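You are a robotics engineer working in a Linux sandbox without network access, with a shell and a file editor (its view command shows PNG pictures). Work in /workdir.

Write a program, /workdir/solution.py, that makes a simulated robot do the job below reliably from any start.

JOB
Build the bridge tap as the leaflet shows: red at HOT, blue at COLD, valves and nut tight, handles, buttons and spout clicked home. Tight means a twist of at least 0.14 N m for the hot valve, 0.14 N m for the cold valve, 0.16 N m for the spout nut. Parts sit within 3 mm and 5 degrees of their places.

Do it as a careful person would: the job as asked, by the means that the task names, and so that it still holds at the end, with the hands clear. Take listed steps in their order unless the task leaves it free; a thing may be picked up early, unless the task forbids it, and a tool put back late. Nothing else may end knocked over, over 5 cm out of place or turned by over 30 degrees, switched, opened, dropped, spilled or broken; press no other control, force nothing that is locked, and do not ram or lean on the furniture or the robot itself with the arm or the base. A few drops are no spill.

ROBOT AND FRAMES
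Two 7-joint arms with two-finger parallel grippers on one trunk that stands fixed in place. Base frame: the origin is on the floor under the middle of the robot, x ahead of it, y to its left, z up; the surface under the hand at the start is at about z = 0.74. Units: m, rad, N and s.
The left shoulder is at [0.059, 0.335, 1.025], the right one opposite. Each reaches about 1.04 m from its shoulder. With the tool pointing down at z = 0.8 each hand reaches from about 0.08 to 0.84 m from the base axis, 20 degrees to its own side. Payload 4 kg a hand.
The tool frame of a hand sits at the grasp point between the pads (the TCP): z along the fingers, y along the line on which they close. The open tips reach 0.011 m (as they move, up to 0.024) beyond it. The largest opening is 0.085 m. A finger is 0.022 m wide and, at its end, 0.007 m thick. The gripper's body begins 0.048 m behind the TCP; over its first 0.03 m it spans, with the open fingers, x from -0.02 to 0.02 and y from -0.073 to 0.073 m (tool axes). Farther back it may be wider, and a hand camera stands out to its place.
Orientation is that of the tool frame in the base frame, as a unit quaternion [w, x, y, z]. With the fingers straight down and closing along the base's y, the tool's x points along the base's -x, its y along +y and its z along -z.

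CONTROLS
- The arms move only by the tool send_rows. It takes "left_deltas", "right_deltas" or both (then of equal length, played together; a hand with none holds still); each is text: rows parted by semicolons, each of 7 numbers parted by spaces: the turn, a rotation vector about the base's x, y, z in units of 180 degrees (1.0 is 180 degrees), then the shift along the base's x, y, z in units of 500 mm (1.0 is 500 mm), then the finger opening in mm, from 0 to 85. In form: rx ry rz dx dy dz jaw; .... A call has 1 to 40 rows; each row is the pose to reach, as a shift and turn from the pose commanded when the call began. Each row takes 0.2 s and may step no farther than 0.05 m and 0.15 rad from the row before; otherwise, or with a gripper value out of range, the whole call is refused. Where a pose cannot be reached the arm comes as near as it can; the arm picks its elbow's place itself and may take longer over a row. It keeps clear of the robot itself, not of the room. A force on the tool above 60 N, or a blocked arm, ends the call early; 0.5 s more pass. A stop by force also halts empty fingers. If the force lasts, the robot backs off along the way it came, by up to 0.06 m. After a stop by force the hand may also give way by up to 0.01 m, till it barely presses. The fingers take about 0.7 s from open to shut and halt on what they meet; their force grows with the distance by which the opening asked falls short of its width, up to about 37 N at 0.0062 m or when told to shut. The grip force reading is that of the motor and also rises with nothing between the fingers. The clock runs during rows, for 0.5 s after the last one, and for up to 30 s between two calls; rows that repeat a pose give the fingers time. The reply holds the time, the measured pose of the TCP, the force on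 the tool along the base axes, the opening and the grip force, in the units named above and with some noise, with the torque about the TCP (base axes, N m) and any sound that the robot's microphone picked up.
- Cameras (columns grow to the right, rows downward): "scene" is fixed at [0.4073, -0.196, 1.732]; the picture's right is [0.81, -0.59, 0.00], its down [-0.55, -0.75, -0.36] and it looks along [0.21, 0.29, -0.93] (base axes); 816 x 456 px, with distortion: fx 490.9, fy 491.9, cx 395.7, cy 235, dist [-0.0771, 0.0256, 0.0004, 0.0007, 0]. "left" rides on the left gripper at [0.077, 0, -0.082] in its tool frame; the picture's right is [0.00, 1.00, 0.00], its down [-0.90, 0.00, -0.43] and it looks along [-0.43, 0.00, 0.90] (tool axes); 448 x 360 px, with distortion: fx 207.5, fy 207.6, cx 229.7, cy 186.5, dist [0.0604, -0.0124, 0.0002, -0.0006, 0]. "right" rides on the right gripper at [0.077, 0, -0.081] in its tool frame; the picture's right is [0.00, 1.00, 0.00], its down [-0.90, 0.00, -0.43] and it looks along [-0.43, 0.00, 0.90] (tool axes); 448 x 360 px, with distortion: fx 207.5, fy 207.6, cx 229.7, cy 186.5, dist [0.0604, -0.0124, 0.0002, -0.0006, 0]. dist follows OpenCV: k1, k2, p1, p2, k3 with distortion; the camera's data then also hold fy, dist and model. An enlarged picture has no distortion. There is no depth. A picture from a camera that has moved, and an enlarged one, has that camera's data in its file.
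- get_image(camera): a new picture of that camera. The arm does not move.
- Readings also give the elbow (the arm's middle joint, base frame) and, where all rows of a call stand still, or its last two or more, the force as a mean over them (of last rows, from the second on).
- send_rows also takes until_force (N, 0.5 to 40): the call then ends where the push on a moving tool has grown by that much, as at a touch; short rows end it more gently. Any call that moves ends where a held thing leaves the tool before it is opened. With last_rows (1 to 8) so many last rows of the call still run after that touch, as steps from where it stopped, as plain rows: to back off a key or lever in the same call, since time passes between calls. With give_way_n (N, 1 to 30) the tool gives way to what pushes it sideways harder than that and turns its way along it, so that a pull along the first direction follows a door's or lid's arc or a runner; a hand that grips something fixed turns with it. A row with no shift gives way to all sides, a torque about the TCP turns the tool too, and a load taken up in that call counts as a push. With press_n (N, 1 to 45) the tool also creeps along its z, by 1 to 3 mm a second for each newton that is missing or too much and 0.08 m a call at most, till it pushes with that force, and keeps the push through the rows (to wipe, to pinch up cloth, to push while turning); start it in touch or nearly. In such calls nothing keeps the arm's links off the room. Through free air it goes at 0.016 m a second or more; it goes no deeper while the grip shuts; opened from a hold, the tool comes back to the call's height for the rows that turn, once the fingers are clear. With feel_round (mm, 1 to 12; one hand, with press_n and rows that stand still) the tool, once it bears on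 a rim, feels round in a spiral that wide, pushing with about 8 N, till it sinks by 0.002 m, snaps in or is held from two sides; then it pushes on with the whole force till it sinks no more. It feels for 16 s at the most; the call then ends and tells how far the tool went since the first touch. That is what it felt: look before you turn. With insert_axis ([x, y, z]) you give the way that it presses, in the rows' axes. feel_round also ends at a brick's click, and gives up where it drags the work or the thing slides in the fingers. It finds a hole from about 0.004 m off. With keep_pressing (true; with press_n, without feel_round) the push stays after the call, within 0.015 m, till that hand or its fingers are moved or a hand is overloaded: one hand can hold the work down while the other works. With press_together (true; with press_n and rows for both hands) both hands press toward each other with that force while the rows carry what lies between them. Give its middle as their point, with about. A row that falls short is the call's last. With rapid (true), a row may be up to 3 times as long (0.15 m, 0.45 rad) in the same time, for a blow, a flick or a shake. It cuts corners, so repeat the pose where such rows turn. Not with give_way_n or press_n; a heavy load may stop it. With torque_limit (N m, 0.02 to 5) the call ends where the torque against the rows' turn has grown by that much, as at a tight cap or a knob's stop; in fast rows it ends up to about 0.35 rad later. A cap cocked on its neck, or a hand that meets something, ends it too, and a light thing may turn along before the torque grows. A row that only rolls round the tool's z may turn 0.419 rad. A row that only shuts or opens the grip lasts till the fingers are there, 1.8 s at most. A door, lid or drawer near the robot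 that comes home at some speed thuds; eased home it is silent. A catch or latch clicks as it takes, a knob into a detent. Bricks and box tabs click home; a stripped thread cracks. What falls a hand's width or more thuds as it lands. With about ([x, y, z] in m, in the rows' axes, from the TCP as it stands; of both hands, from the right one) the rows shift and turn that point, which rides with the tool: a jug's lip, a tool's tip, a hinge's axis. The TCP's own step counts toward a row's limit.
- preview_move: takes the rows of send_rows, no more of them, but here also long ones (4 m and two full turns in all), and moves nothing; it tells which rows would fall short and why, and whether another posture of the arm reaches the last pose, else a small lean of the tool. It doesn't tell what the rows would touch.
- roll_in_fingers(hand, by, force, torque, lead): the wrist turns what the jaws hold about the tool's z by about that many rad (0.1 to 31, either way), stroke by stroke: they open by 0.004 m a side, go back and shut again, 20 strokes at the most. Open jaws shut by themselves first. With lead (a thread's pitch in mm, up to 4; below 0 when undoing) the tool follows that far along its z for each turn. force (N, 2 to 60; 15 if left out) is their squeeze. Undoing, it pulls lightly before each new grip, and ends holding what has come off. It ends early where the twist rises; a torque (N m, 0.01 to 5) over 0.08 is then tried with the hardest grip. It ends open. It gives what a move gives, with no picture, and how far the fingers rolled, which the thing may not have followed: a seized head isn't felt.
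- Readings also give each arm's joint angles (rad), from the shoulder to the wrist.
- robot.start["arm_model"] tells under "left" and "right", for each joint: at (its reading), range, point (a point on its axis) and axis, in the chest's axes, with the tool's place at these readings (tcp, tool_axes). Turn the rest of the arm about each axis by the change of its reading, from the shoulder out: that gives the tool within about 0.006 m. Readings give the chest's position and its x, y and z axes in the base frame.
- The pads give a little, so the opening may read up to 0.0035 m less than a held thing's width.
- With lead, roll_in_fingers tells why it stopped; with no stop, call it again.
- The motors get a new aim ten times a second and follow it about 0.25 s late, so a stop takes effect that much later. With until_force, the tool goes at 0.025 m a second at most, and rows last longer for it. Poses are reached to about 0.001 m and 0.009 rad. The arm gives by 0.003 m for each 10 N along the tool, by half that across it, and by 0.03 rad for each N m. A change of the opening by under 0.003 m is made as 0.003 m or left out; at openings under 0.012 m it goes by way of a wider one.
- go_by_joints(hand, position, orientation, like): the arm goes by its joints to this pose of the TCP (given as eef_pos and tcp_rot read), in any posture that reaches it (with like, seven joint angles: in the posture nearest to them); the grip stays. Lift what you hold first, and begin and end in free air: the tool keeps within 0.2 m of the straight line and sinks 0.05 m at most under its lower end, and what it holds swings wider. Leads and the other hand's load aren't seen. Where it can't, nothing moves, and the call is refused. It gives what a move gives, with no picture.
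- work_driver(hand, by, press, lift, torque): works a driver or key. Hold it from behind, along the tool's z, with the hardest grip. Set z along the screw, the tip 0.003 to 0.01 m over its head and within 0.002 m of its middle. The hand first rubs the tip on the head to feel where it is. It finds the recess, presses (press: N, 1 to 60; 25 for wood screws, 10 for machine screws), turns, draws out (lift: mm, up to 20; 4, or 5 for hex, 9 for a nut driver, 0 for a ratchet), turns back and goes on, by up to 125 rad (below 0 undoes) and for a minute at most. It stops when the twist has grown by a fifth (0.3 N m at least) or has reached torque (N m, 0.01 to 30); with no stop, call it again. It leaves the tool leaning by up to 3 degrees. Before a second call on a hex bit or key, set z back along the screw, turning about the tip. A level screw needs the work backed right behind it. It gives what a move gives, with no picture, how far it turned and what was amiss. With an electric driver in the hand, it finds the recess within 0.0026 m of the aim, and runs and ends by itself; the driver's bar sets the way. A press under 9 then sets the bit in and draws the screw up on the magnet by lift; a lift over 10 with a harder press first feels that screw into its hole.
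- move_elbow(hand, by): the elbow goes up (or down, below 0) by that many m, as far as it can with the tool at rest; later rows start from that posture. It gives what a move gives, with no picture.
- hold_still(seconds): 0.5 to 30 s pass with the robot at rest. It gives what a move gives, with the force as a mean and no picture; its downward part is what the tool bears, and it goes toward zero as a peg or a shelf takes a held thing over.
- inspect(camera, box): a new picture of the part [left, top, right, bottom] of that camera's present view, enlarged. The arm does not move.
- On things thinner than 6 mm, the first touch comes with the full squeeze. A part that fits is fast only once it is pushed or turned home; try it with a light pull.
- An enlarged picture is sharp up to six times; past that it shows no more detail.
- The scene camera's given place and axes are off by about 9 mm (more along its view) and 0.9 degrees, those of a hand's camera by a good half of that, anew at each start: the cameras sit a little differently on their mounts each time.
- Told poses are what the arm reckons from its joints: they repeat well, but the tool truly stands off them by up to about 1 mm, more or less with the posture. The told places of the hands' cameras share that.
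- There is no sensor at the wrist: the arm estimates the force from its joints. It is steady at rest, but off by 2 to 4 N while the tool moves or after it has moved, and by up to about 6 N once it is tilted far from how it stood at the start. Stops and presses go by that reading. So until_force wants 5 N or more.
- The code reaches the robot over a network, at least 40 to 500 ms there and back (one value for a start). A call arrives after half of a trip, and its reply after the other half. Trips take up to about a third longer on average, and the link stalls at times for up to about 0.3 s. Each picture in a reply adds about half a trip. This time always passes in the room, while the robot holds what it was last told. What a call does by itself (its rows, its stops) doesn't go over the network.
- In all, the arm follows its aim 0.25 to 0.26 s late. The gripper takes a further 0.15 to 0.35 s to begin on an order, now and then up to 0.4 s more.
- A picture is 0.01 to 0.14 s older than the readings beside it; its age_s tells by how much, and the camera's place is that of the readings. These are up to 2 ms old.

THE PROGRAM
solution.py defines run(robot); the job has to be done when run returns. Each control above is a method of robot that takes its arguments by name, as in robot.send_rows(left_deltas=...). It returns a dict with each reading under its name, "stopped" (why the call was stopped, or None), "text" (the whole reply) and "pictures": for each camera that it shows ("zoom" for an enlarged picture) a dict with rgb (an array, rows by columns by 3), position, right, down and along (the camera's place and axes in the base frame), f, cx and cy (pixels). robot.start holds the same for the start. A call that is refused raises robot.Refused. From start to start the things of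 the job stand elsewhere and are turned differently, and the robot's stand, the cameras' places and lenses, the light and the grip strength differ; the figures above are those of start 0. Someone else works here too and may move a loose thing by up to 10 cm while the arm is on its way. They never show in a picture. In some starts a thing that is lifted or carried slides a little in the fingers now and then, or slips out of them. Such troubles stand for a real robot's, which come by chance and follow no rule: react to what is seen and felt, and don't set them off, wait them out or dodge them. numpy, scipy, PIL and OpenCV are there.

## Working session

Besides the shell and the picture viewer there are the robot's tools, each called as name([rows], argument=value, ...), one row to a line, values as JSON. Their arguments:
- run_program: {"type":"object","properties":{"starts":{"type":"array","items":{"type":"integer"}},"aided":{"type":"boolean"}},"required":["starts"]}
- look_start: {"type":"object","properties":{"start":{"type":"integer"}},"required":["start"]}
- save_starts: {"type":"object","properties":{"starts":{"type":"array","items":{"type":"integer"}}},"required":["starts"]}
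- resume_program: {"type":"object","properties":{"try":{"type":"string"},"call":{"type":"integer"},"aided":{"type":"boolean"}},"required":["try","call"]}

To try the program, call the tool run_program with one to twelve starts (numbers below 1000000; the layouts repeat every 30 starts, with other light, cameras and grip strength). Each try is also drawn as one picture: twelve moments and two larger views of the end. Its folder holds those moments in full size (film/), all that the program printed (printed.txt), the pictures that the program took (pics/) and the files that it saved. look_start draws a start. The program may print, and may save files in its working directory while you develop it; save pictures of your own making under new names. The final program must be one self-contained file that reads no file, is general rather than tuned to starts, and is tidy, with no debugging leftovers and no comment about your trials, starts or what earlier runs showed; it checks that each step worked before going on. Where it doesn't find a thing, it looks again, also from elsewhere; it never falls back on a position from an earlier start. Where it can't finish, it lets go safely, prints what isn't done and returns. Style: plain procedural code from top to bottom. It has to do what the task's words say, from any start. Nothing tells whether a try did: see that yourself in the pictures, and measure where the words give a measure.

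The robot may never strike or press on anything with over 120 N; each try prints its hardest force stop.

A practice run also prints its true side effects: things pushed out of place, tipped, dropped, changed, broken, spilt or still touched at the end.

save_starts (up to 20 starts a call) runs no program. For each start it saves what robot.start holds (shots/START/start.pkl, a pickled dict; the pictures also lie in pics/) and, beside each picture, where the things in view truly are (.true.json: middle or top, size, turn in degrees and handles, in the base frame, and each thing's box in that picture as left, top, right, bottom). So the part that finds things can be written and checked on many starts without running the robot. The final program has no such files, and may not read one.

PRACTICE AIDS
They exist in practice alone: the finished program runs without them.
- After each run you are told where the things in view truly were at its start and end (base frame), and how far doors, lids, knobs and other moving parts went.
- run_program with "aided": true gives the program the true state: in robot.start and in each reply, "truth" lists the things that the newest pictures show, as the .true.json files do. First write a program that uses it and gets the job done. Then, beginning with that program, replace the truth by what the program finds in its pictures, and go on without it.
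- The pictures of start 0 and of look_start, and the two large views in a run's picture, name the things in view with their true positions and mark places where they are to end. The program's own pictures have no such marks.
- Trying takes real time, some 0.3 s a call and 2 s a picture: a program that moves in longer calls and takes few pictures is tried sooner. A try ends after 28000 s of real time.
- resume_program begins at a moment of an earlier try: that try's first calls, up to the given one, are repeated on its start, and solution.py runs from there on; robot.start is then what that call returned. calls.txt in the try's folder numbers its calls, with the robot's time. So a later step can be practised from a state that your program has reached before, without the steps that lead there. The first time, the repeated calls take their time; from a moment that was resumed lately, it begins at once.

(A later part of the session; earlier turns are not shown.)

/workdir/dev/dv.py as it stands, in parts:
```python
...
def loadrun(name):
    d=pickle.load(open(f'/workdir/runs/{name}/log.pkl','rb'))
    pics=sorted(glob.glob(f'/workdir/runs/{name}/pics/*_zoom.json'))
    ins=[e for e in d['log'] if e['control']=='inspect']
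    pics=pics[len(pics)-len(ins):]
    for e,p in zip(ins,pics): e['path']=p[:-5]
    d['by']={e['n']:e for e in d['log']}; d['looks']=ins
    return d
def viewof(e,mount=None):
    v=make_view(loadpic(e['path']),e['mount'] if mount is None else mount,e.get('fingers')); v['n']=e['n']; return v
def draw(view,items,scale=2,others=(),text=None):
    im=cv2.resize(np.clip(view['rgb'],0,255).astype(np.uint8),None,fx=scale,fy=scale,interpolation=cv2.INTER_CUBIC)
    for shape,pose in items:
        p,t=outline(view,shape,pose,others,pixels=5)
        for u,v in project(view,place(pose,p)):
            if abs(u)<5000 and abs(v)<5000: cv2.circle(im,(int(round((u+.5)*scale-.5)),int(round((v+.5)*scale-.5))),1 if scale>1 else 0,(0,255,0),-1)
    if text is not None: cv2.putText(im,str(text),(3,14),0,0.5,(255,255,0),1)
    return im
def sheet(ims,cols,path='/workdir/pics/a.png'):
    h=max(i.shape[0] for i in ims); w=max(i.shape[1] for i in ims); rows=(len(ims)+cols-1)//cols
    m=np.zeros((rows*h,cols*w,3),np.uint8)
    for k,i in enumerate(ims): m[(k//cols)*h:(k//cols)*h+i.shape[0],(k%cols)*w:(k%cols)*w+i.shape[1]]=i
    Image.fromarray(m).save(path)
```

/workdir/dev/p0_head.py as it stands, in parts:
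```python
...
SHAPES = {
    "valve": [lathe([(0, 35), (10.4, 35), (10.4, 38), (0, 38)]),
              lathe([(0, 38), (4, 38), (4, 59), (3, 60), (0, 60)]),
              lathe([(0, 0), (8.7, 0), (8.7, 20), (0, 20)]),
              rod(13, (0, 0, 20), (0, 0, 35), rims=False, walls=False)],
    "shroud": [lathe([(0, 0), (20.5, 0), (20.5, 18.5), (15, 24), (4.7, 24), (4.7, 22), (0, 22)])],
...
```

```bash
cd /workdir; cat > dev/t4.py <<'E'
exec(open('/workdir/dev/dv.py').read())
for name in ('013_start4',):
    d=loadrun(name); L=d['log']; prev={}
    for e in L:
        if e['control']!='send_rows': continue
        a=e['arguments']; h='left' if 'left_deltas' in a else 'right'
        rows=[[float(x) for x in r.split()] for r in a[h+'_deltas'].split(';')]
        r=e['reply']; p=np.array(r[h+'_eef_pos'])
        if h in prev and e['n']>20:
            dev=(p-prev[h]-np.array(rows[-1][3:6])*.5)*1e3
            if e['n']<48 or 100<e['n']<150 or e['n']>215: print(e['n'],r['clock'],h[0],len(rows),'cmd',(np.array(rows[-1][3:6])*500).round(1),'rz %.2f'%(rows[-1][2]*np.pi),'jaw',rows[-1][6],'dev',dev.round(1),'F',r[h+'_force'],a.get('press_n',''),a.get('feel_round',''),r.get('heard') or '',str(r.get('stopped') or '')[:20])
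        prev[h]=p
E
python3 dev/t4.py | cut -c1-150 | head -150; tail -3 runs/013_start4/calls.txt
```

```text
22 43.6 r 8 cmd [-29.5  19.3 -14. ] rz -1.10 jaw 85.0 dev [-0.9 -0.4 -0.4] F [0.4, -1.2, 0.4]    
24 48.0 r 9 cmd [-163.  -394.    59.5] rz -0.90 jaw 85.0 dev [1.1 1.3 0.7] F [-0.8, -1.0, -1.0]    
25 51.2 l 9 cmd [ 179.6 -238.8 -148. ] rz -0.25 jaw 41.0 dev [-0.6  1.3  0.3] F [0.7, 2.2, 0.3]    
27 53.5 l 4 cmd [  1.   -0.8 -56.4] rz -0.00 jaw 41.0 dev [-0.2 -0.4  0. ] F [0.3, 1.0, 0.5]    
28 54.2 l 1 cmd [ 0.2  0.4 -0. ] rz -0.00 jaw 41.0 dev [ 0.2 -0.2 -0.5] F [1.9, 0.2, -0.1]    
29 55.0 l 1 cmd [-0.2  0.2  0.5] rz -0.00 jaw 41.0 dev [ 0.2 -0.1  0.4] F [0.8, 0.3, 0.3]    
30 55.8 l 1 cmd [-0.2  0.1 -0.4] rz -0.00 jaw 41.0 dev [ 0.2 -0.  -0.7] F [1.6, 1.3, 1.5]    
31 57.1 l 1 cmd [0. 0. 0.] rz 0.00 jaw 0.0 dev [-0.1 -0.5  0.3] F [2.3, -0.4, 1.3]    
32 58.4 l 3 cmd [ 0.  0. 35.] rz 0.00 jaw 0.0 dev [-0.3  1.   0.4] F [-0.5, 2.4, -0.6]    
33 60.1 l 5 cmd [-32.4 -83.   49.6] rz -0.26 jaw 0.0 dev [ 0.  -0.7 -0.4] F [0.4, 1.4, -0.7]    
35 61.5 l 3 cmd [ 37.3 -22.6 -19.6] rz 0.00 jaw 0.0 dev [0.6 0.8 0.4] F [0.2, 1.7, -0.8]    
37 62.4 l 1 cmd [ 0.2 -2.2  0.7] rz -0.00 jaw 0.0 dev [-0.9 -1.  -0.9] F [0.6, 1.2, -0.7]    
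38 63.2 l 1 cmd [0.9 1.  0.9] rz 0.01 jaw 0.0 dev [0.5 0.3 1.1] F [0.1, 1.1, -0.9]    
39 63.9 l 1 cmd [-0.5 -0.3 -1.1] rz -0.00 jaw 0.0 dev [ 0.5  0.3 -0.8] F [0.5, 0.9, -0.8]    
40 66.7 l 11 cmd [0. 0. 0.] rz 0.00 jaw 0.0 dev [ -0.4  -0.3 -17.8] F [-1.7, 2.7, 6.6] 8   
41 67.5 l 1 cmd [0.  0.  2.3] rz 0.00 jaw 0.0 dev [ 0.1  0.  -2.3] F [-0.7, 2.2, 3.8]    
42 70.4 l 8 cmd [-1.1  1.8 -0.1] rz 2.20 jaw 37.0 dev [-0.4 -0.5 -1.8] F [0.0, 1.2, 0.9]    
43 71.9 l 1 cmd [0.4 0.5 1.8] rz -0.00 jaw 37.0 dev [ 0.3  0.7 -1.1] F [0.9, 0.8, 0.8]    
44 72.6 l 1 cmd [-0.3 -0.7  1.1] rz 0.01 jaw 37.0 dev [-0.7  0.  -0.4] F [1.0, 2.8, 1.6]    
45 73.4 l 1 cmd [ 0.7 -0.   0.4] rz -0.00 jaw 37.0 dev [0.1 0.4 0.1] F [1.0, 2.8, 0.7]    
46 78.2 l 12 cmd [-0. -0. -3.] rz -4.19 jaw 0.0 dev [-0.6 -1.5  2.6] F [-2.5, 0.2, 4.5]    
47 83.5 l 13 cmd [ 0.5  1.1 -0.7] rz 4.20 jaw 37.0 dev [ 0.8  0.9 -2.4] F [0.7, 1.3, -1.1]    
101 189.7 r 12 cmd [-0. -0. -3.] rz -4.19 jaw 0.0 dev [-0.6 -0.4  1.8] F [-4.7, -1.9, 3.3]    
102 194.9 r 13 cmd [1.1 0.5 0.2] rz 4.19 jaw 37.0 dev [ 0.8  0.3 -2.1] F [-0.8, -1.2, 0.7]    
103 196.4 r 1 cmd [-0.8 -0.3  2.1] rz 0.00 jaw 37.0 dev [-0.8  1.1  0. ] F [-0.2, -0.2, -1.3]    
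104 197.1 r 1 cmd [ 0.8 -1.1 -0. ] rz 0.01 jaw 37.0 dev [ 0.5  0.  -0.8] F [-1.8, -1.4, -0.6]    
105 197.9 r 1 cmd [-0.5 -0.   0.8] rz -0.01 jaw 37.0 dev [0.4 0.1 0.6] F [-1.0, 0.0, -0.4]    
106 203.3 r 12 cmd [-0. -0. -1.] rz -4.19 jaw 0.0 dev [-1.2 -0.2  0.1] F [-5.5, -2.8, -1.6]    
107 209.0 r 13 cmd [ 0.8  0.1 -0.7] rz 4.20 jaw 37.0 dev [ 0.7 -0.2 -0.3] F [0.0, -1.0, 0.1]    
108 209.8 r 1 cmd [-0.7  0.2  0.3] rz -0.01 jaw 37.0 dev [ 0.   0.6 -0.1] F [-0.9, -1.5, -0.8]    
109 210.6 r 1 cmd [-0.  -0.6  0.1] rz 0.00 jaw 37.0 dev [-0.1 -0.2  0.7] F [0.2, -0.5, 0.0]    
110 211.3 r 1 cmd [ 0.1  0.2 -0.7] rz 0.00 jaw 37.0 dev [-0.1 -0.5 -0.5] F [-0.1, -0.7, -0.6]    
111 216.2 r 12 cmd [-0. -0. -1.] rz -4.19 jaw 0.0 dev [-0.4  0.2  0.2] F [-4.3, -1.8, -0.4]    
112 221.4 r 13 cmd [0.5 0.3 0.3] rz 4.19 jaw 37.0 dev [0.6 0.1 0.4] F [-0.5, -1.0, 0.0]    
113 222.2 r 1 cmd [-0.6 -0.1 -0.4] rz -0.00 jaw 37.0 dev [-0.1 -0.5 -0.6] F [-1.3, -0.1, 0.0]    
114 222.9 r 1 cmd [0.1 0.5 0.6] rz 0.00 jaw 37.0 dev [-0.2  0.4  0.3] F [-1.5, -1.0, 0.2]    
115 228.8 r 12 cmd [-0. -0. -1.] rz -4.19 jaw 0.0 dev [-0.5 -0.8 -0.5] F [-2.8, -2.2, 0.8]    
116 233.6 r 13 cmd [0.7 0.4 0.2] rz 4.19 jaw 37.0 dev [0.9 0.5 0.3] F [0.2, -0.3, -0.4]    
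117 234.3 r 1 cmd [-0.9 -0.5 -0.3] rz -0.01 jaw 37.0 dev [-0.3  0.1 -0.3] F [0.5, -0.3, 0.1]    
118 239.1 r 12 cmd [-0. -0. -1.] rz -4.19 jaw 0.0 dev [-0.4 -0.6  0.2] F [-5.1, -3.2, -0.6]    
119 243.8 r 13 cmd [0.7 0.5 0.1] rz 4.19 jaw 37.0 dev [1.3 0.4 0.7] F [-0.6, -0.6, 1.1]    
120 244.6 r 1 cmd [-1.3 -0.4 -0.7] rz -0.00 jaw 37.0 dev [-0.5  0.4 -0.7] F [-0.3, -0.3, 1.1]    
121 245.4 r 1 cmd [ 0.5 -0.4  0.7] rz 0.00 jaw 37.0 dev [ 0.3 -0.2  0.3] F [-0.4, 0.0, 1.2]    
122 250.3 r 12 cmd [-0. -0. -1.] rz -4.19 jaw 0.0 dev [-0.8  0.2  0.2] F [-3.7, -3.7, -0.5]    
123 255.1 r 13 cmd [ 0.5 -0.  -0.5] rz 4.18 jaw 37.0 dev [ 0.3 -0.6 -0.8] F [-0.6, -0.5, 0.6]    
124 256.0 r 1 cmd [-0.3  0.6  0.8] rz 0.01 jaw 37.0 dev [-0.4  0.6  0.8] F [0.0, -1.3, -0.9]    
125 257.5 r 1 cmd [ 0.4 -0.6 -0.8] rz -0.00 jaw 37.0 dev [0.6 0.1 0.6] F [-1.1, -0.6, 0.2]    
126 258.2 r 1 cmd [-0.6 -0.1 -0.6] rz 0.00 jaw 37.0 dev [-0.2 -0.2 -0.6] F [-0.8, -0.8, 0.2]    
127 260.0 r 12 cmd [-0. -0. -1.] rz -4.19 jaw 0.0 dev [-0.6 -0.5  1.4] F [-0.8, -2.1, -0.5]    stopped in row 3 (ri
128 260.8 r 1 cmd [0. 0. 0.] rz -0.03 jaw 0.0 dev [0. 0. 0.] F [-1.7, -1.4, -0.3]    
129 261.6 r 1 cmd [0. 0. 0.] rz 0.02 jaw 0.0 dev [ 0.  -0.1  0. ] F [-2.5, -0.5, -0.4]    
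130 263.4 r 3 cmd [ 0.  0. 45.] rz 0.00 jaw 39.0 dev [-0.1 -0.2  0. ] F [-1.8, 1.0, -0.9]    
132 268.4 r 18 cmd [-185.  -344.4  117.7] rz -2.32 jaw 39.0 dev [ 1.2  0.3 -1. ] F [-1.0, 0.1, -0.2]    
133 271.1 l 7 cmd [ 113.1 -148.8 -185.5] rz -0.12 jaw 55.0 dev [0.2 1.1 0.4] F [1.1, 2.8, 1.1]    
135 272.6 l 3 cmd [ -0.2  -0.2 -39.4] rz -0.00 jaw 55.0 dev [-0.8 -0.1  0.1] F [0.1, 1.3, 0.7]    
136 273.3 l 1 cmd [ 0.8  0.1 -0.1] rz 0.00 jaw 55.0 dev [ 0.8 -0.1  0.1] F [0.2, 2.0, -0.7]    
137 274.9 l 1 cmd [-0.8  0.1 -0.1] rz 0.00 jaw 55.0 dev [ 0.1  0.8 -0.7] F [0.2, 2.7, 0.0]    
138 275.6 l 1 cmd [-0.1 -0.8  0.7] rz 0.00 jaw 55.0 dev [-0.7 -0.1  0.5] F [0.0, 2.6, -2.2]    
139 277.5 l 1 cmd [0. 0. 0.] rz 0.00 jaw 0.0 dev [ 0.1 -0.2  0. ] F [-0.2, 2.7, -2.1]    
140 278.6 l 3 cmd [ 0.  0. 35.] rz 0.00 jaw 0.0 dev [ 0.8 -0.6  0.1] F [-0.6, 1.1, -1.0]    
141 281.8 l 13 cmd [  35.6 -315.    91.9] rz -0.52 jaw 0.0 dev [-0.7 -0.1 -0.5] F [-0.1, 2.3, 0.7]    
143 283.1 l 3 cmd [ 35.7 -27.4 -19.5] rz -0.00 jaw 0.0 dev [0.1 0.  0.4] F [0.6, 0.9, 0.3]    
145 284.2 l 1 cmd [-1.1 -0.2 -1.1] rz 0.00 jaw 0.0 dev [-0.1  1.3 -0.1] F [0.5, 1.1, 0.9]    
146 285.1 l 1 cmd [ 0.1 -1.3  0.1] rz -0.00 jaw 0.0 dev [ 0.  -0.3 -0.3] F [-0.3, 0.8, 1.2]    
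147 285.8 l 1 cmd [-0.   0.3  0.3] rz 0.00 jaw 0.0 dev [ 0.1 -0.3 -0.2] F [0.0, 0.8, 1.1]    
148 290.4 l 20 cmd [0. 0. 0.] rz 0.00 jaw 0.0 dev [  0.6  -0.3 -44.1] F [-0.5, 3.8, 6.5] 8   
149 291.2 l 1 cmd [0.  0.  2.2] rz 0.00 jaw 0.0 dev [ 0.   0.  -2.2] F [1.3, 2.5, 4.0]    
216 385.7 r 12 cmd [-0. -0. -3.] rz -4.19 jaw 0.0 dev [-1.9  0.1  3.6] F [-7.2, -1.3, 2.7]    
217 391.3 r 13 cmd [ 1.4 -0.2 -0.9] rz 4.18 jaw 51.0 dev [ 2.  -0.4 -3.3] F [0.0, 0.4, 0.0]    
218 392.1 r 1 cmd [-2.   0.4  3.3] rz 0.01 jaw 51.0 dev [0.  0.6 0.2] F [0.6, 0.2, -1.1]    
219 392.8 r 1 cmd [-0.  -0.6 -0.2] rz -0.00 jaw 51.0 dev [-0.4 -0.4  0.5] F [0.6, 1.0, -1.0]    
220 393.6 r 1 cmd [ 0.4  0.4 -0.5] rz -0.00 jaw 51.0 dev [ 0.2  0.4 -1.1] F [-2.1, -0.4, -0.4]    
221 398.9 r 12 cmd [-0. -0. -1.] rz -4.19 jaw 0.0 dev [-1.4  0.4  1.9] F [-6.1, -3.7, 1.8]    
222 404.6 r 13 cmd [ 1.2 -0.8 -0.8] rz 4.19 jaw 51.0 dev [ 1.8 -0.7 -0.1] F [-0.2, 0.0, 0.5]    
223 405.3 r 1 cmd [-1.8  0.7  0.1] rz 0.01 jaw 51.0 dev [ 0.1 -0.4 -0.9] F [0.5, 0.3, -1.2]    
224 406.1 r 1 cmd [-0.1  0.4  0.9] rz -0.00 jaw 51.0 dev [-0.5  0.1  0.3] F [-0.2, -0.1, -0.5]    
225 406.9 r 1 cmd [ 0.5 -0.1 -0.3] rz -0.00 jaw 51.0 dev [-0.6  0.1 -0.2] F [0.0, 0.0, -0.4]    
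226 412.1 r 12 cmd [-0. -0. -1.] rz -4.19 jaw 0.0 dev [-0.5 -0.4 -0.6] F [-3.4, -1.2, -0.8]    
227 417.9 r 13 cmd [1.1 0.3 0.8] rz 4.19 jaw 51.0 dev [1.2 0.4 0.5] F [0.0, 0.7, -0.6]    
228 418.7 r 1 cmd [-1.2 -0.4 -0.5] rz 0.00 jaw 51.0 dev [-0.4  0.4  1. ] F [-1.1, -0.3, -1.1]    
229 419.5 r 1 cmd [ 0.4 -0.4 -1. ] rz 0.00 jaw 51.0 dev [ 0.6 -0.6 -0.5] F [-1.3, -0.1, 1.6]    
230 420.2 r 1 cmd [-0.6  0.6  0.5] rz 0.00 jaw 51.0 dev [-0.3  0.2 -0.2] F [-1.4, -0.2, 0.5]    
231 425.3 r 12 cmd [-0. -0. -1.] rz -4.19 jaw 0.0 dev [-0.7 -0.8  0.3] F [-3.2, -2.1, -1.3]    
232 430.4 r 13 cmd [ 1.   0.6 -0.1] rz 4.19 jaw 51.0 dev [ 0.7  1.8 -0.7] F [-1.1, 0.9, -0.6]    
233 431.3 r 1 cmd [-0.7 -1.8  0.7] rz -0.00 jaw 51.0 dev [-0.1 -0.9  0.5] F [-0.2, 0.1, -0.3]    
234 432.2 r 1 cmd [ 0.1  0.9 -0.5] rz 0.00 jaw 51.0 dev [0.2 0.3 0.3] F [-1.4, -1.0, -0.4]    
235 435.7 r 12 cmd [-0. -0. -1.] rz -4.19 jaw 0.0 dev [ 0.2 -0.4  0.7] F [0.7, -0.7, 0.3]    stopped in row 8 (ri
236 436.4 r 1 cmd [0. 0. 0.] rz -0.03 jaw 0.0 dev [0. 0. 0.] F [3.0, -0.5, 0.2]    
237 437.2 r 1 cmd [0. 0. 0.] rz -0.03 jaw 0.0 dev [ 0.  -0.1  0. ] F [2.8, -0.8, -1.2]    
238 438.0 r 1 cmd [0. 0. 0.] rz -0.03 jaw 0.0 dev [0. 0. 0.] F [2.1, 0.1, -0.2]    
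239 438.7 r 1 cmd [0. 0. 0.] rz -0.03 jaw 0.0 dev [ 0.   0.  -0.3] F [2.5, 1.1, -0.1]    
240 439.5 r 1 cmd [0. 0. 0.] rz -0.03 jaw 0.0 dev [0. 0. 0.] F [2.8, -0.6, -0.3]    
241 440.3 r 1 cmd [0. 0. 0.] rz -0.03 jaw 0.0 dev [0. 0. 0.] F [0.7, -0.6, -0.5]    
242 443.9 r 8 cmd [-0.4  0.2 -0.7] rz 2.31 jaw 51.0 dev [-1.3  0.  -0.1] F [-0.3, -0.2, -0.2]    
243 444.8 r 1 cmd [ 1.3 -0.   0.1] rz 0.01 jaw 51.0 dev [ 0.4  0.5 -1.3] F [-1.2, -1.5, -0.2]    
244 445.5 r 1 cmd [-0.4 -0.5  1.3] rz 0.00 jaw 51.0 dev [ 0.1 -0.3  1.5] F [0.2, 0.9, -0.9]    
245 446.3 r 1 cmd [-0.1  0.3 -1.5] rz 0.00 jaw 51.0 dev [ 0.5 -0.3  0.1] F [-0.3, 0.2, -1.0]    
246 447.7 r 12 cmd [-0. -0. -0.] rz -4.19 jaw 0.0 dev [-1.8 -0.2 -0.3] F [-1.3, -0.8, 0.0]    stopped in row 2 (ri
247 448.5 r 1 cmd [0. 0. 0.] rz -0.03 jaw 0.0 dev [0. 0. 0.] F [-2.1, 0.1, -0.2]    
248 449.3 r 1 cmd [0. 0. 0.] rz -0.03 jaw 0.0 dev [ 0.  -0.1  0. ] F [-3.2, 1.4, -0.5]    
249 450.0 r 1 cmd [0. 0. 0.] rz -0.03 jaw 0.0 dev [0. 0. 0.] F [-2.6, 1.5, -0.5]    
250 450.8 r 1 cmd [0. 0. 0.] rz -0.03 jaw 0.0 dev [0.1 0.  0. ] F [-1.8, 1.4, -0.3]    
251 451.6 r 1 cmd [0. 0. 0.] rz -0.03 jaw 0.0 dev [0. 0. 0.] F [-3.0, 0.4, -0.1]    
252 452.3 r 1 cmd [0. 0. 0.] rz -0.03 jaw 0.0 dev [0. 0. 0.] F [-3.4, 1.1, -0.1]    
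253 453.9 r 3 cmd [1.2 0.6 0.2] rz 0.17 jaw 51.0 dev [ 1.1 -1.   0. ] F [-2.0, -0.1, -1.1]    
254 454.7 r 1 cmd [-1.1  1.  -0. ] rz 0.01 jaw 51.0 dev [0.4 0.  0.4] F [-0.4, -0.1, 0.1]    
255 455.5 r 1 cmd [-0.4 -0.  -0.4] rz 0.01 jaw 51.0 dev [-0.2  0.5  0.2] F [-0.1, -0.2, -0.8]    
256 457.0 r 12 cmd [-0. -0. -0.] rz -4.19 jaw 0.0 dev [-0.5 -1.5 -0.8] F [0.1, -1.2, 1.6]    stopped in row 3 (ri
257 457.7 r 1 cmd [0. 0. 0.] rz -0.03 jaw 0.0 dev [0. 0. 0.] F [0.5, -0.4, 1.7]    
258 458.5 r 1 cmd [0. 0. 0.] rz -0.03 jaw 0.0 dev [0. 0. 0.] F [0.6, 1.1, 0.5]    
259 459.3 r 1 cmd [0. 0. 0.] rz -0.03 jaw 0.0 dev [0. 0. 0.] F [-0.3, 0.7, -0.2]    
260 460.0 r 1 cmd [0. 0. 0.] rz -0.03 jaw 0.0 dev [0. 0. 0.] F [-0.3, -0.5, -0.4]    
261 460.8 r 1 cmd [0. 0. 0.] rz -0.03 jaw 0.0 dev [-0.1  0.   0. ] F [-0.1, 0.4, -0.9]    
262 461.6 r 1 cmd [0. 0. 0.] rz -0.03 jaw 0.0 dev [0. 0. 0.] F [-0.4, -1.2, -0.8]    
263 463.1 r 3 cmd [0.8 1.  0.6] rz 0.22 jaw 51.0 dev [ 0.1 -0.1  0.3] F [-2.2, 0.8, -0.5]    
264 463.9 r 1 cmd [-0.1  0.1 -0.3] rz 0.01 jaw 51.0 dev [ 0.2 -0.2  0.1] F [-1.4, 0.8, -2.4]    
265 465.3 r 12 cmd [-0. -0. -0.] rz -4.19 jaw 0.0 dev [-0.9 -0.9 -0.4] F [-0.3, -0.9, -0.1]    stopped in row 2 (ri
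266 466.1 r 1 cmd [0. 0. 0.] rz -0.03 jaw 0.0 dev [0. 0. 0.] F [-0.5, -0.2, 0.3]    
267 466.9 r 1 cmd [0. 0. 0.] rz -0.03 jaw 0.0 dev [0. 0. 0.] F [1.2, -0.4, -0.8]    
268 467.6 r 1 cmd [0. 0. 0.] rz -0.03 jaw 0.0 dev [0. 0. 0.] F [0.3, -0.1, 0.0]    
269 468.4 r 1 cmd [0. 0. 0.] rz -0.03 jaw 0.0 dev [0. 0. 0.] F [-0.1, 0.3, 0.3]    
270 469.1 r 1 cmd [0. 0. 0.] rz -0.03 jaw 0.0 dev [ 0.   0.  -0.1] F [-0.1, -0.8, -0.6]    
271 469.9 r 1 cmd [0. 0. 0.] rz -0.03 jaw 0.0 dev [0. 0. 0.] F [-0.1, -0.3, 0.2]    
272 470.7 r 1 cmd [0. 0. 0.] rz 0.02 jaw 0.0 dev [0. 0. 0.] F [-0.8, -0.1, 0.1]    
273 472.4 r 3 cmd [ 0.  0. 45.] rz 0.00 jaw 53.0 dev [-0.7  0.2  0.1] F [-1.1, -0.7, -2.4]    
275 477.1 r 19 cmd [  29.6 -280.7  -75.2] rz -2.37 jaw 38.0 dev [-0.1  0.3  0.1] F [-1.4, -1.5, -1.0]    
277 478.3 r 2 cmd [  1.9   1.1 -28.6] rz -0.00 jaw 38.0 dev [ 0.9 -0.   0.3] F [-0.9, -0.5, 1.2]    
278 479.2 r 1 cmd [-0.9  0.  -0.3] rz -0.00 jaw 38.0 dev [-0.5 -0.2  0.5] F [-0.6, 0.1, -1.0]    
279 480.0 r 1 cmd [ 0.5  0.2 -0.5] rz -0.00 jaw 38.0 dev [-0.6 -0.1 -1. ] F [-1.2, 0.2, -0.5]    
280 480.7 r 1 cmd [0.6 0.1 1. ] rz -0.00 jaw 38.0 dev [ 0.8 -0.1 -0.1] F [-1.6, 0.0, 0.1]    
281 481.9 r 1 cmd [0. 0. 0.] rz 0.00 jaw 0.0 dev [ 0.  -0.1  0.1] F [-1.8, -0.3, -0.1]    
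282 483.2 r 3 cmd [ 0.  0. 35.] rz 0.00 jaw 0.0 dev [-0.3  0.5  0.3] F [-1.8, 0.5, -1.8]    
283 485.8 r 10 cmd [-73.3 216.5  91.7] rz -0.34 jaw 0.0 dev [-0.1 -0.5 -0.1] F [-0.8, -0.8, -2.5]    
285 487.3 r 3 cmd [ 43.9 -10.9 -19.9] rz -0.01 jaw 0.0 dev [-0.   0.1  0.7] F [-0.7, 0.4, -1.6]    
287 488.4 r 1 cmd [ 2.6 -1.  -1.5] rz -0.01 jaw 0.0 dev [ 0.3  0.4 -0.5] F [-0.7, -1.0, -0.1]    
288 489.2 r 1 cmd [-0.3 -0.4  0.5] rz 0.01 jaw 0.0 dev [ 0.1 -0.   0.4] F [-1.1, -0.9, -1.9]    
289 490.0 r 1 cmd [-0.1  0.  -0.4] rz -0.00 jaw 0.0 dev [0.1 0.1 0. ] F [-1.1, -1.0, -1.9]    
290 492.8 r 11 cmd [0. 0. 0.] rz 0.00 jaw 0.0 dev [-0.6 -0.4 -6. ] F [-3.9, -1.1, 8.3] 8   
291 495.7 r 5 cmd [0. 0. 0.] rz 0.00 jaw 0.0 dev [ -1.6  -1.1 -11.4] F [-0.6, -0.3, 2.4] 10 3  stopped in row 5 (ri
292 498.4 r 11 cmd [0. 0. 0.] rz 0.00 jaw 0.0 dev [ 0.   0.2 -0.1] F [-1.8, -0.9, 6.0] 8   
293 500.2 r 6 cmd [0. 0. 0.] rz 0.00 jaw 0.0 dev [ 0.   0.  -0.2] F [-4.6, -2.4, 15.0] 15   
294 502.0 r 6 cmd [0. 0. 0.] rz 0.00 jaw 0.0 dev [-0.3  0.  -1.6] F [-8.8, -4.5, 22.5] 25  snap 
295 502.7 r 1 cmd [ 0.   0.  10.2] rz 0.00 jaw 0.0 dev [  0.1  -0.1 -10.2] F [-3.7, -2.0, 8.4]    
296 503.5 r 1 cmd [0.  0.  3.2] rz 0.00 jaw 0.0 dev [ 0.   0.  -3.2] F [-2.5, -1.4, 4.6]    
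297 504.3 r 1 cmd [0.  0.  1.3] rz 0.00 jaw 0.0 dev [ 0.   0.  -1.3] F [-2.0, -1.3, 3.6]    
298 506.0 r 3 cmd [ 0.  0. 45.] rz 0.00 jaw 36.0 dev [ 0.2  0.1 -1.5] F [-1.1, 0.7, -0.7]    
300 508.5 r 9 cmd [ -75.5 -205.6 -100.8] rz 0.67 jaw 38.0 dev [0.6 0.2 0.4] F [-2.4, -0.9, 0.4]    
302 509.8 r 2 cmd [  0.9   1.1 -28.9] rz -0.00 jaw 38.0 dev [-0.4  0.1 -0.1] F [-0.9, -0.6, -0.1]    
303 510.5 r 1 cmd [ 0.4 -0.1  0.1] rz -0.00 jaw 38.0 dev [-0.5 -0.2  0.3] F [-0.9, -0.8, -0.3]    
304 511.3 r 1 cmd [ 0.5  0.2 -0.3] rz -0.00 jaw 38.0 dev [ 0.6 -0.2  0.3] F [-0.8, -1.5, -1.4]    
372 607.1 s send_rows
373 607.2 s inspect
374 610.4 s send_rows
```

```bash
cd /workdir; cat > dev/t5.py <<'E'
exec(open('/workdir/dev/dv.py').read())
ims=[]
for name in ('012_start12','012_start21'):
    d=loadrun(name)
    for e in d['looks']:
        if e['n'] in (7,8,9,10,27,28,29,30):
            v=viewof(e); ims.append(draw(v,[],1,text=name+' %d'%e['n']))
sheet(ims,4)
E
python3 dev/t5.py; sed -n 1,60p dev/x1.py
```

```text
def begin(robot):
    STATE.clear()
    STATE.update(robot=robot, readings=dict(robot.start))
    for hand in HANDS:
        STATE[hand] = describe_hand(robot.start, hand)
def run(robot):
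    try:
        begin(robot)
        for hand in HANDS:
            pose = lookout(hand)
            try:
                act("go_by_joints", hand=hand, position=list(pose[:3, 3]), orientation=list(np.roll(Rotation.from_matrix(pose[:3, :3]).as_quat(), 1)), like=EASY_POSTURE)
            except robot.Refused as e:
                print("refused", e)
                park(hand)
            brief(hand, "parked")
        for hand, s in zip(HANDS, (1, -1)):
            go(hand, frame([0.62, s * 0.17, 1.0], pointing(0, 0.44)))
            act("get_image", camera=hand)
            for x, y in ((0.6, 0.09), (0.6, 0.27), (0.78, 0.27), (0.78, 0.09)):
                look(hand, np.array([x, s * y, 0.77]), 0.125)
            STATE["tap"] = frame([0.668, 0.004, 0.748])
            t = time.time()
            print(calibrate(hand), STATE[hand]["mount"] * 1e3, STATE["tap"][:3, 3], bearing(STATE["tap"][:3, 0]), time.time() - t)
            brief(hand, "cal")
            park(hand)
    finally:
        dump()
```

View /workdir/pics/a.png

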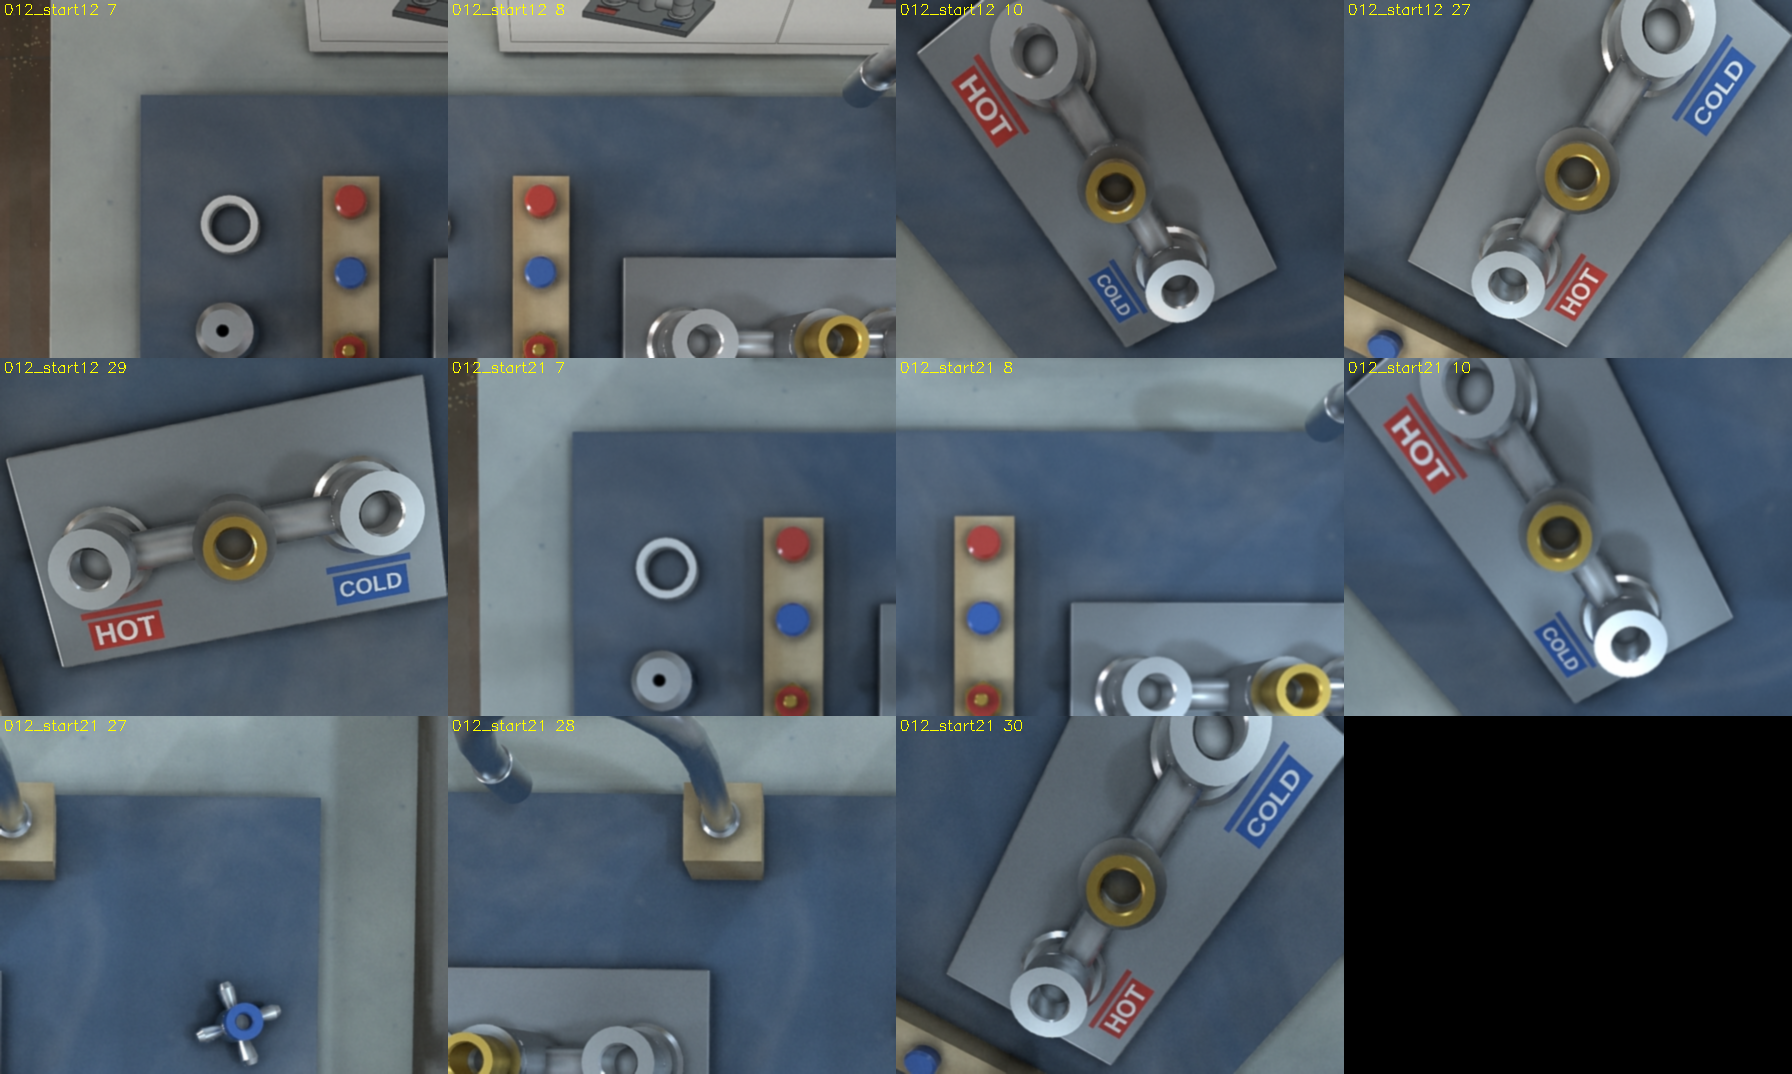

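```bash
cd /workdir; cat > dev/t5.py <<'E'
exec(open('/workdir/dev/dv.py').read())
kinds=sys.argv[1].split(',')
ims=[]
d=loadrun(sys.argv[2])
for e in d['looks']:
    if e.get('kind') in kinds and e['what'] in sys.argv[3].split(','):
        v=viewof(e); ims.append(draw(v,[(SHAPES[e['kind']],e['found'])],2,text='%s %s %d'%(e['kind'],e['what'],e['n'])))
sheet(ims[:4],2)
E
python3 dev/t5.py handle 013_start4 close,held
```

```text
(no output)
```

View /workdir/pics/a.png

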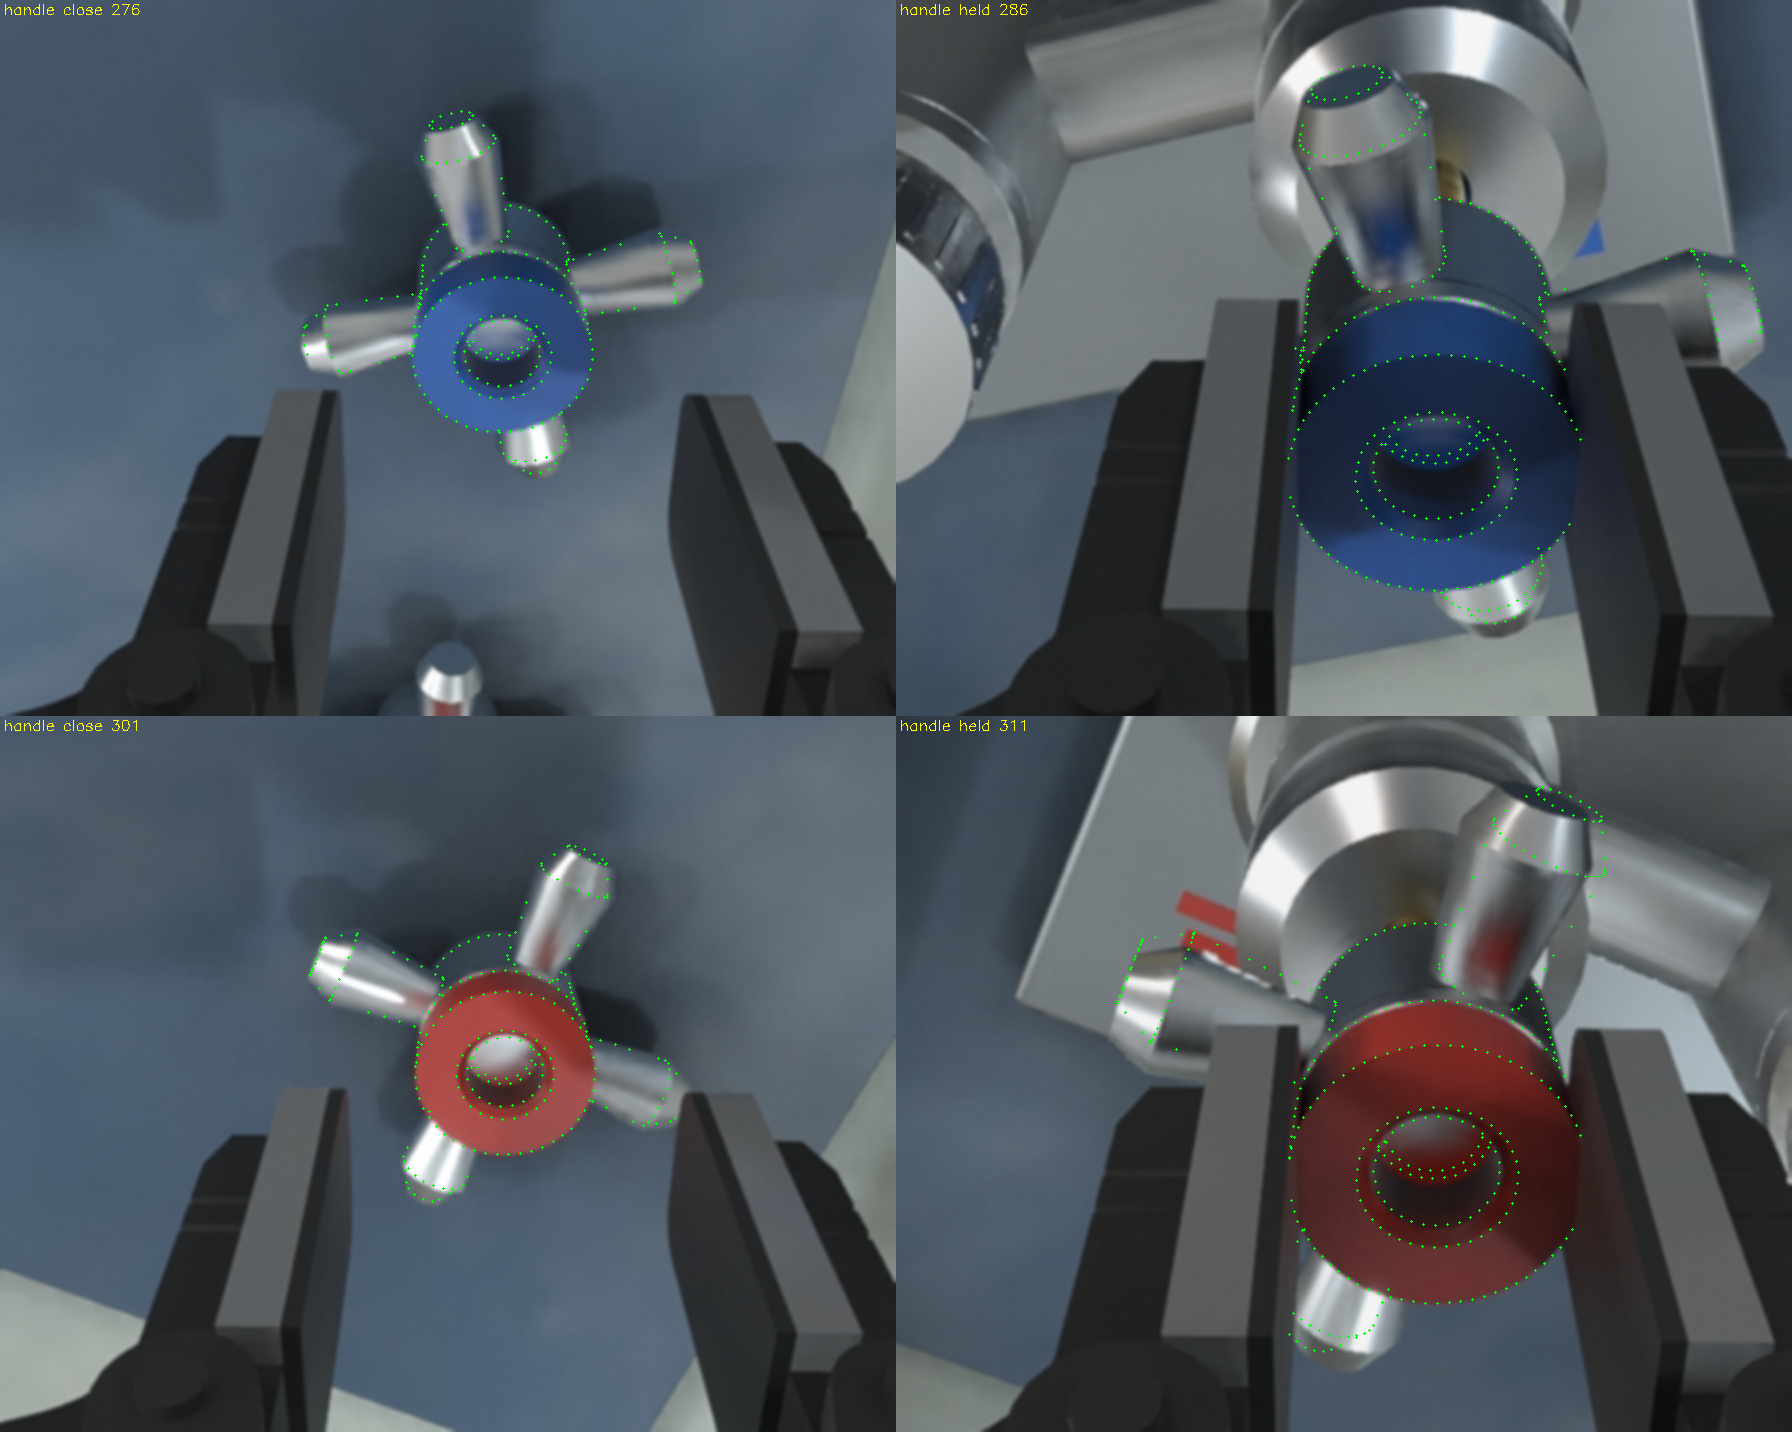

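```bash
cd /workdir; python3 dev/t5.py nut,ring 013_start4 close,held; cp pics/a.png pics/b.png; python3 dev/t5.py valve 013_start4 close,held
```

```text
(no output)
```

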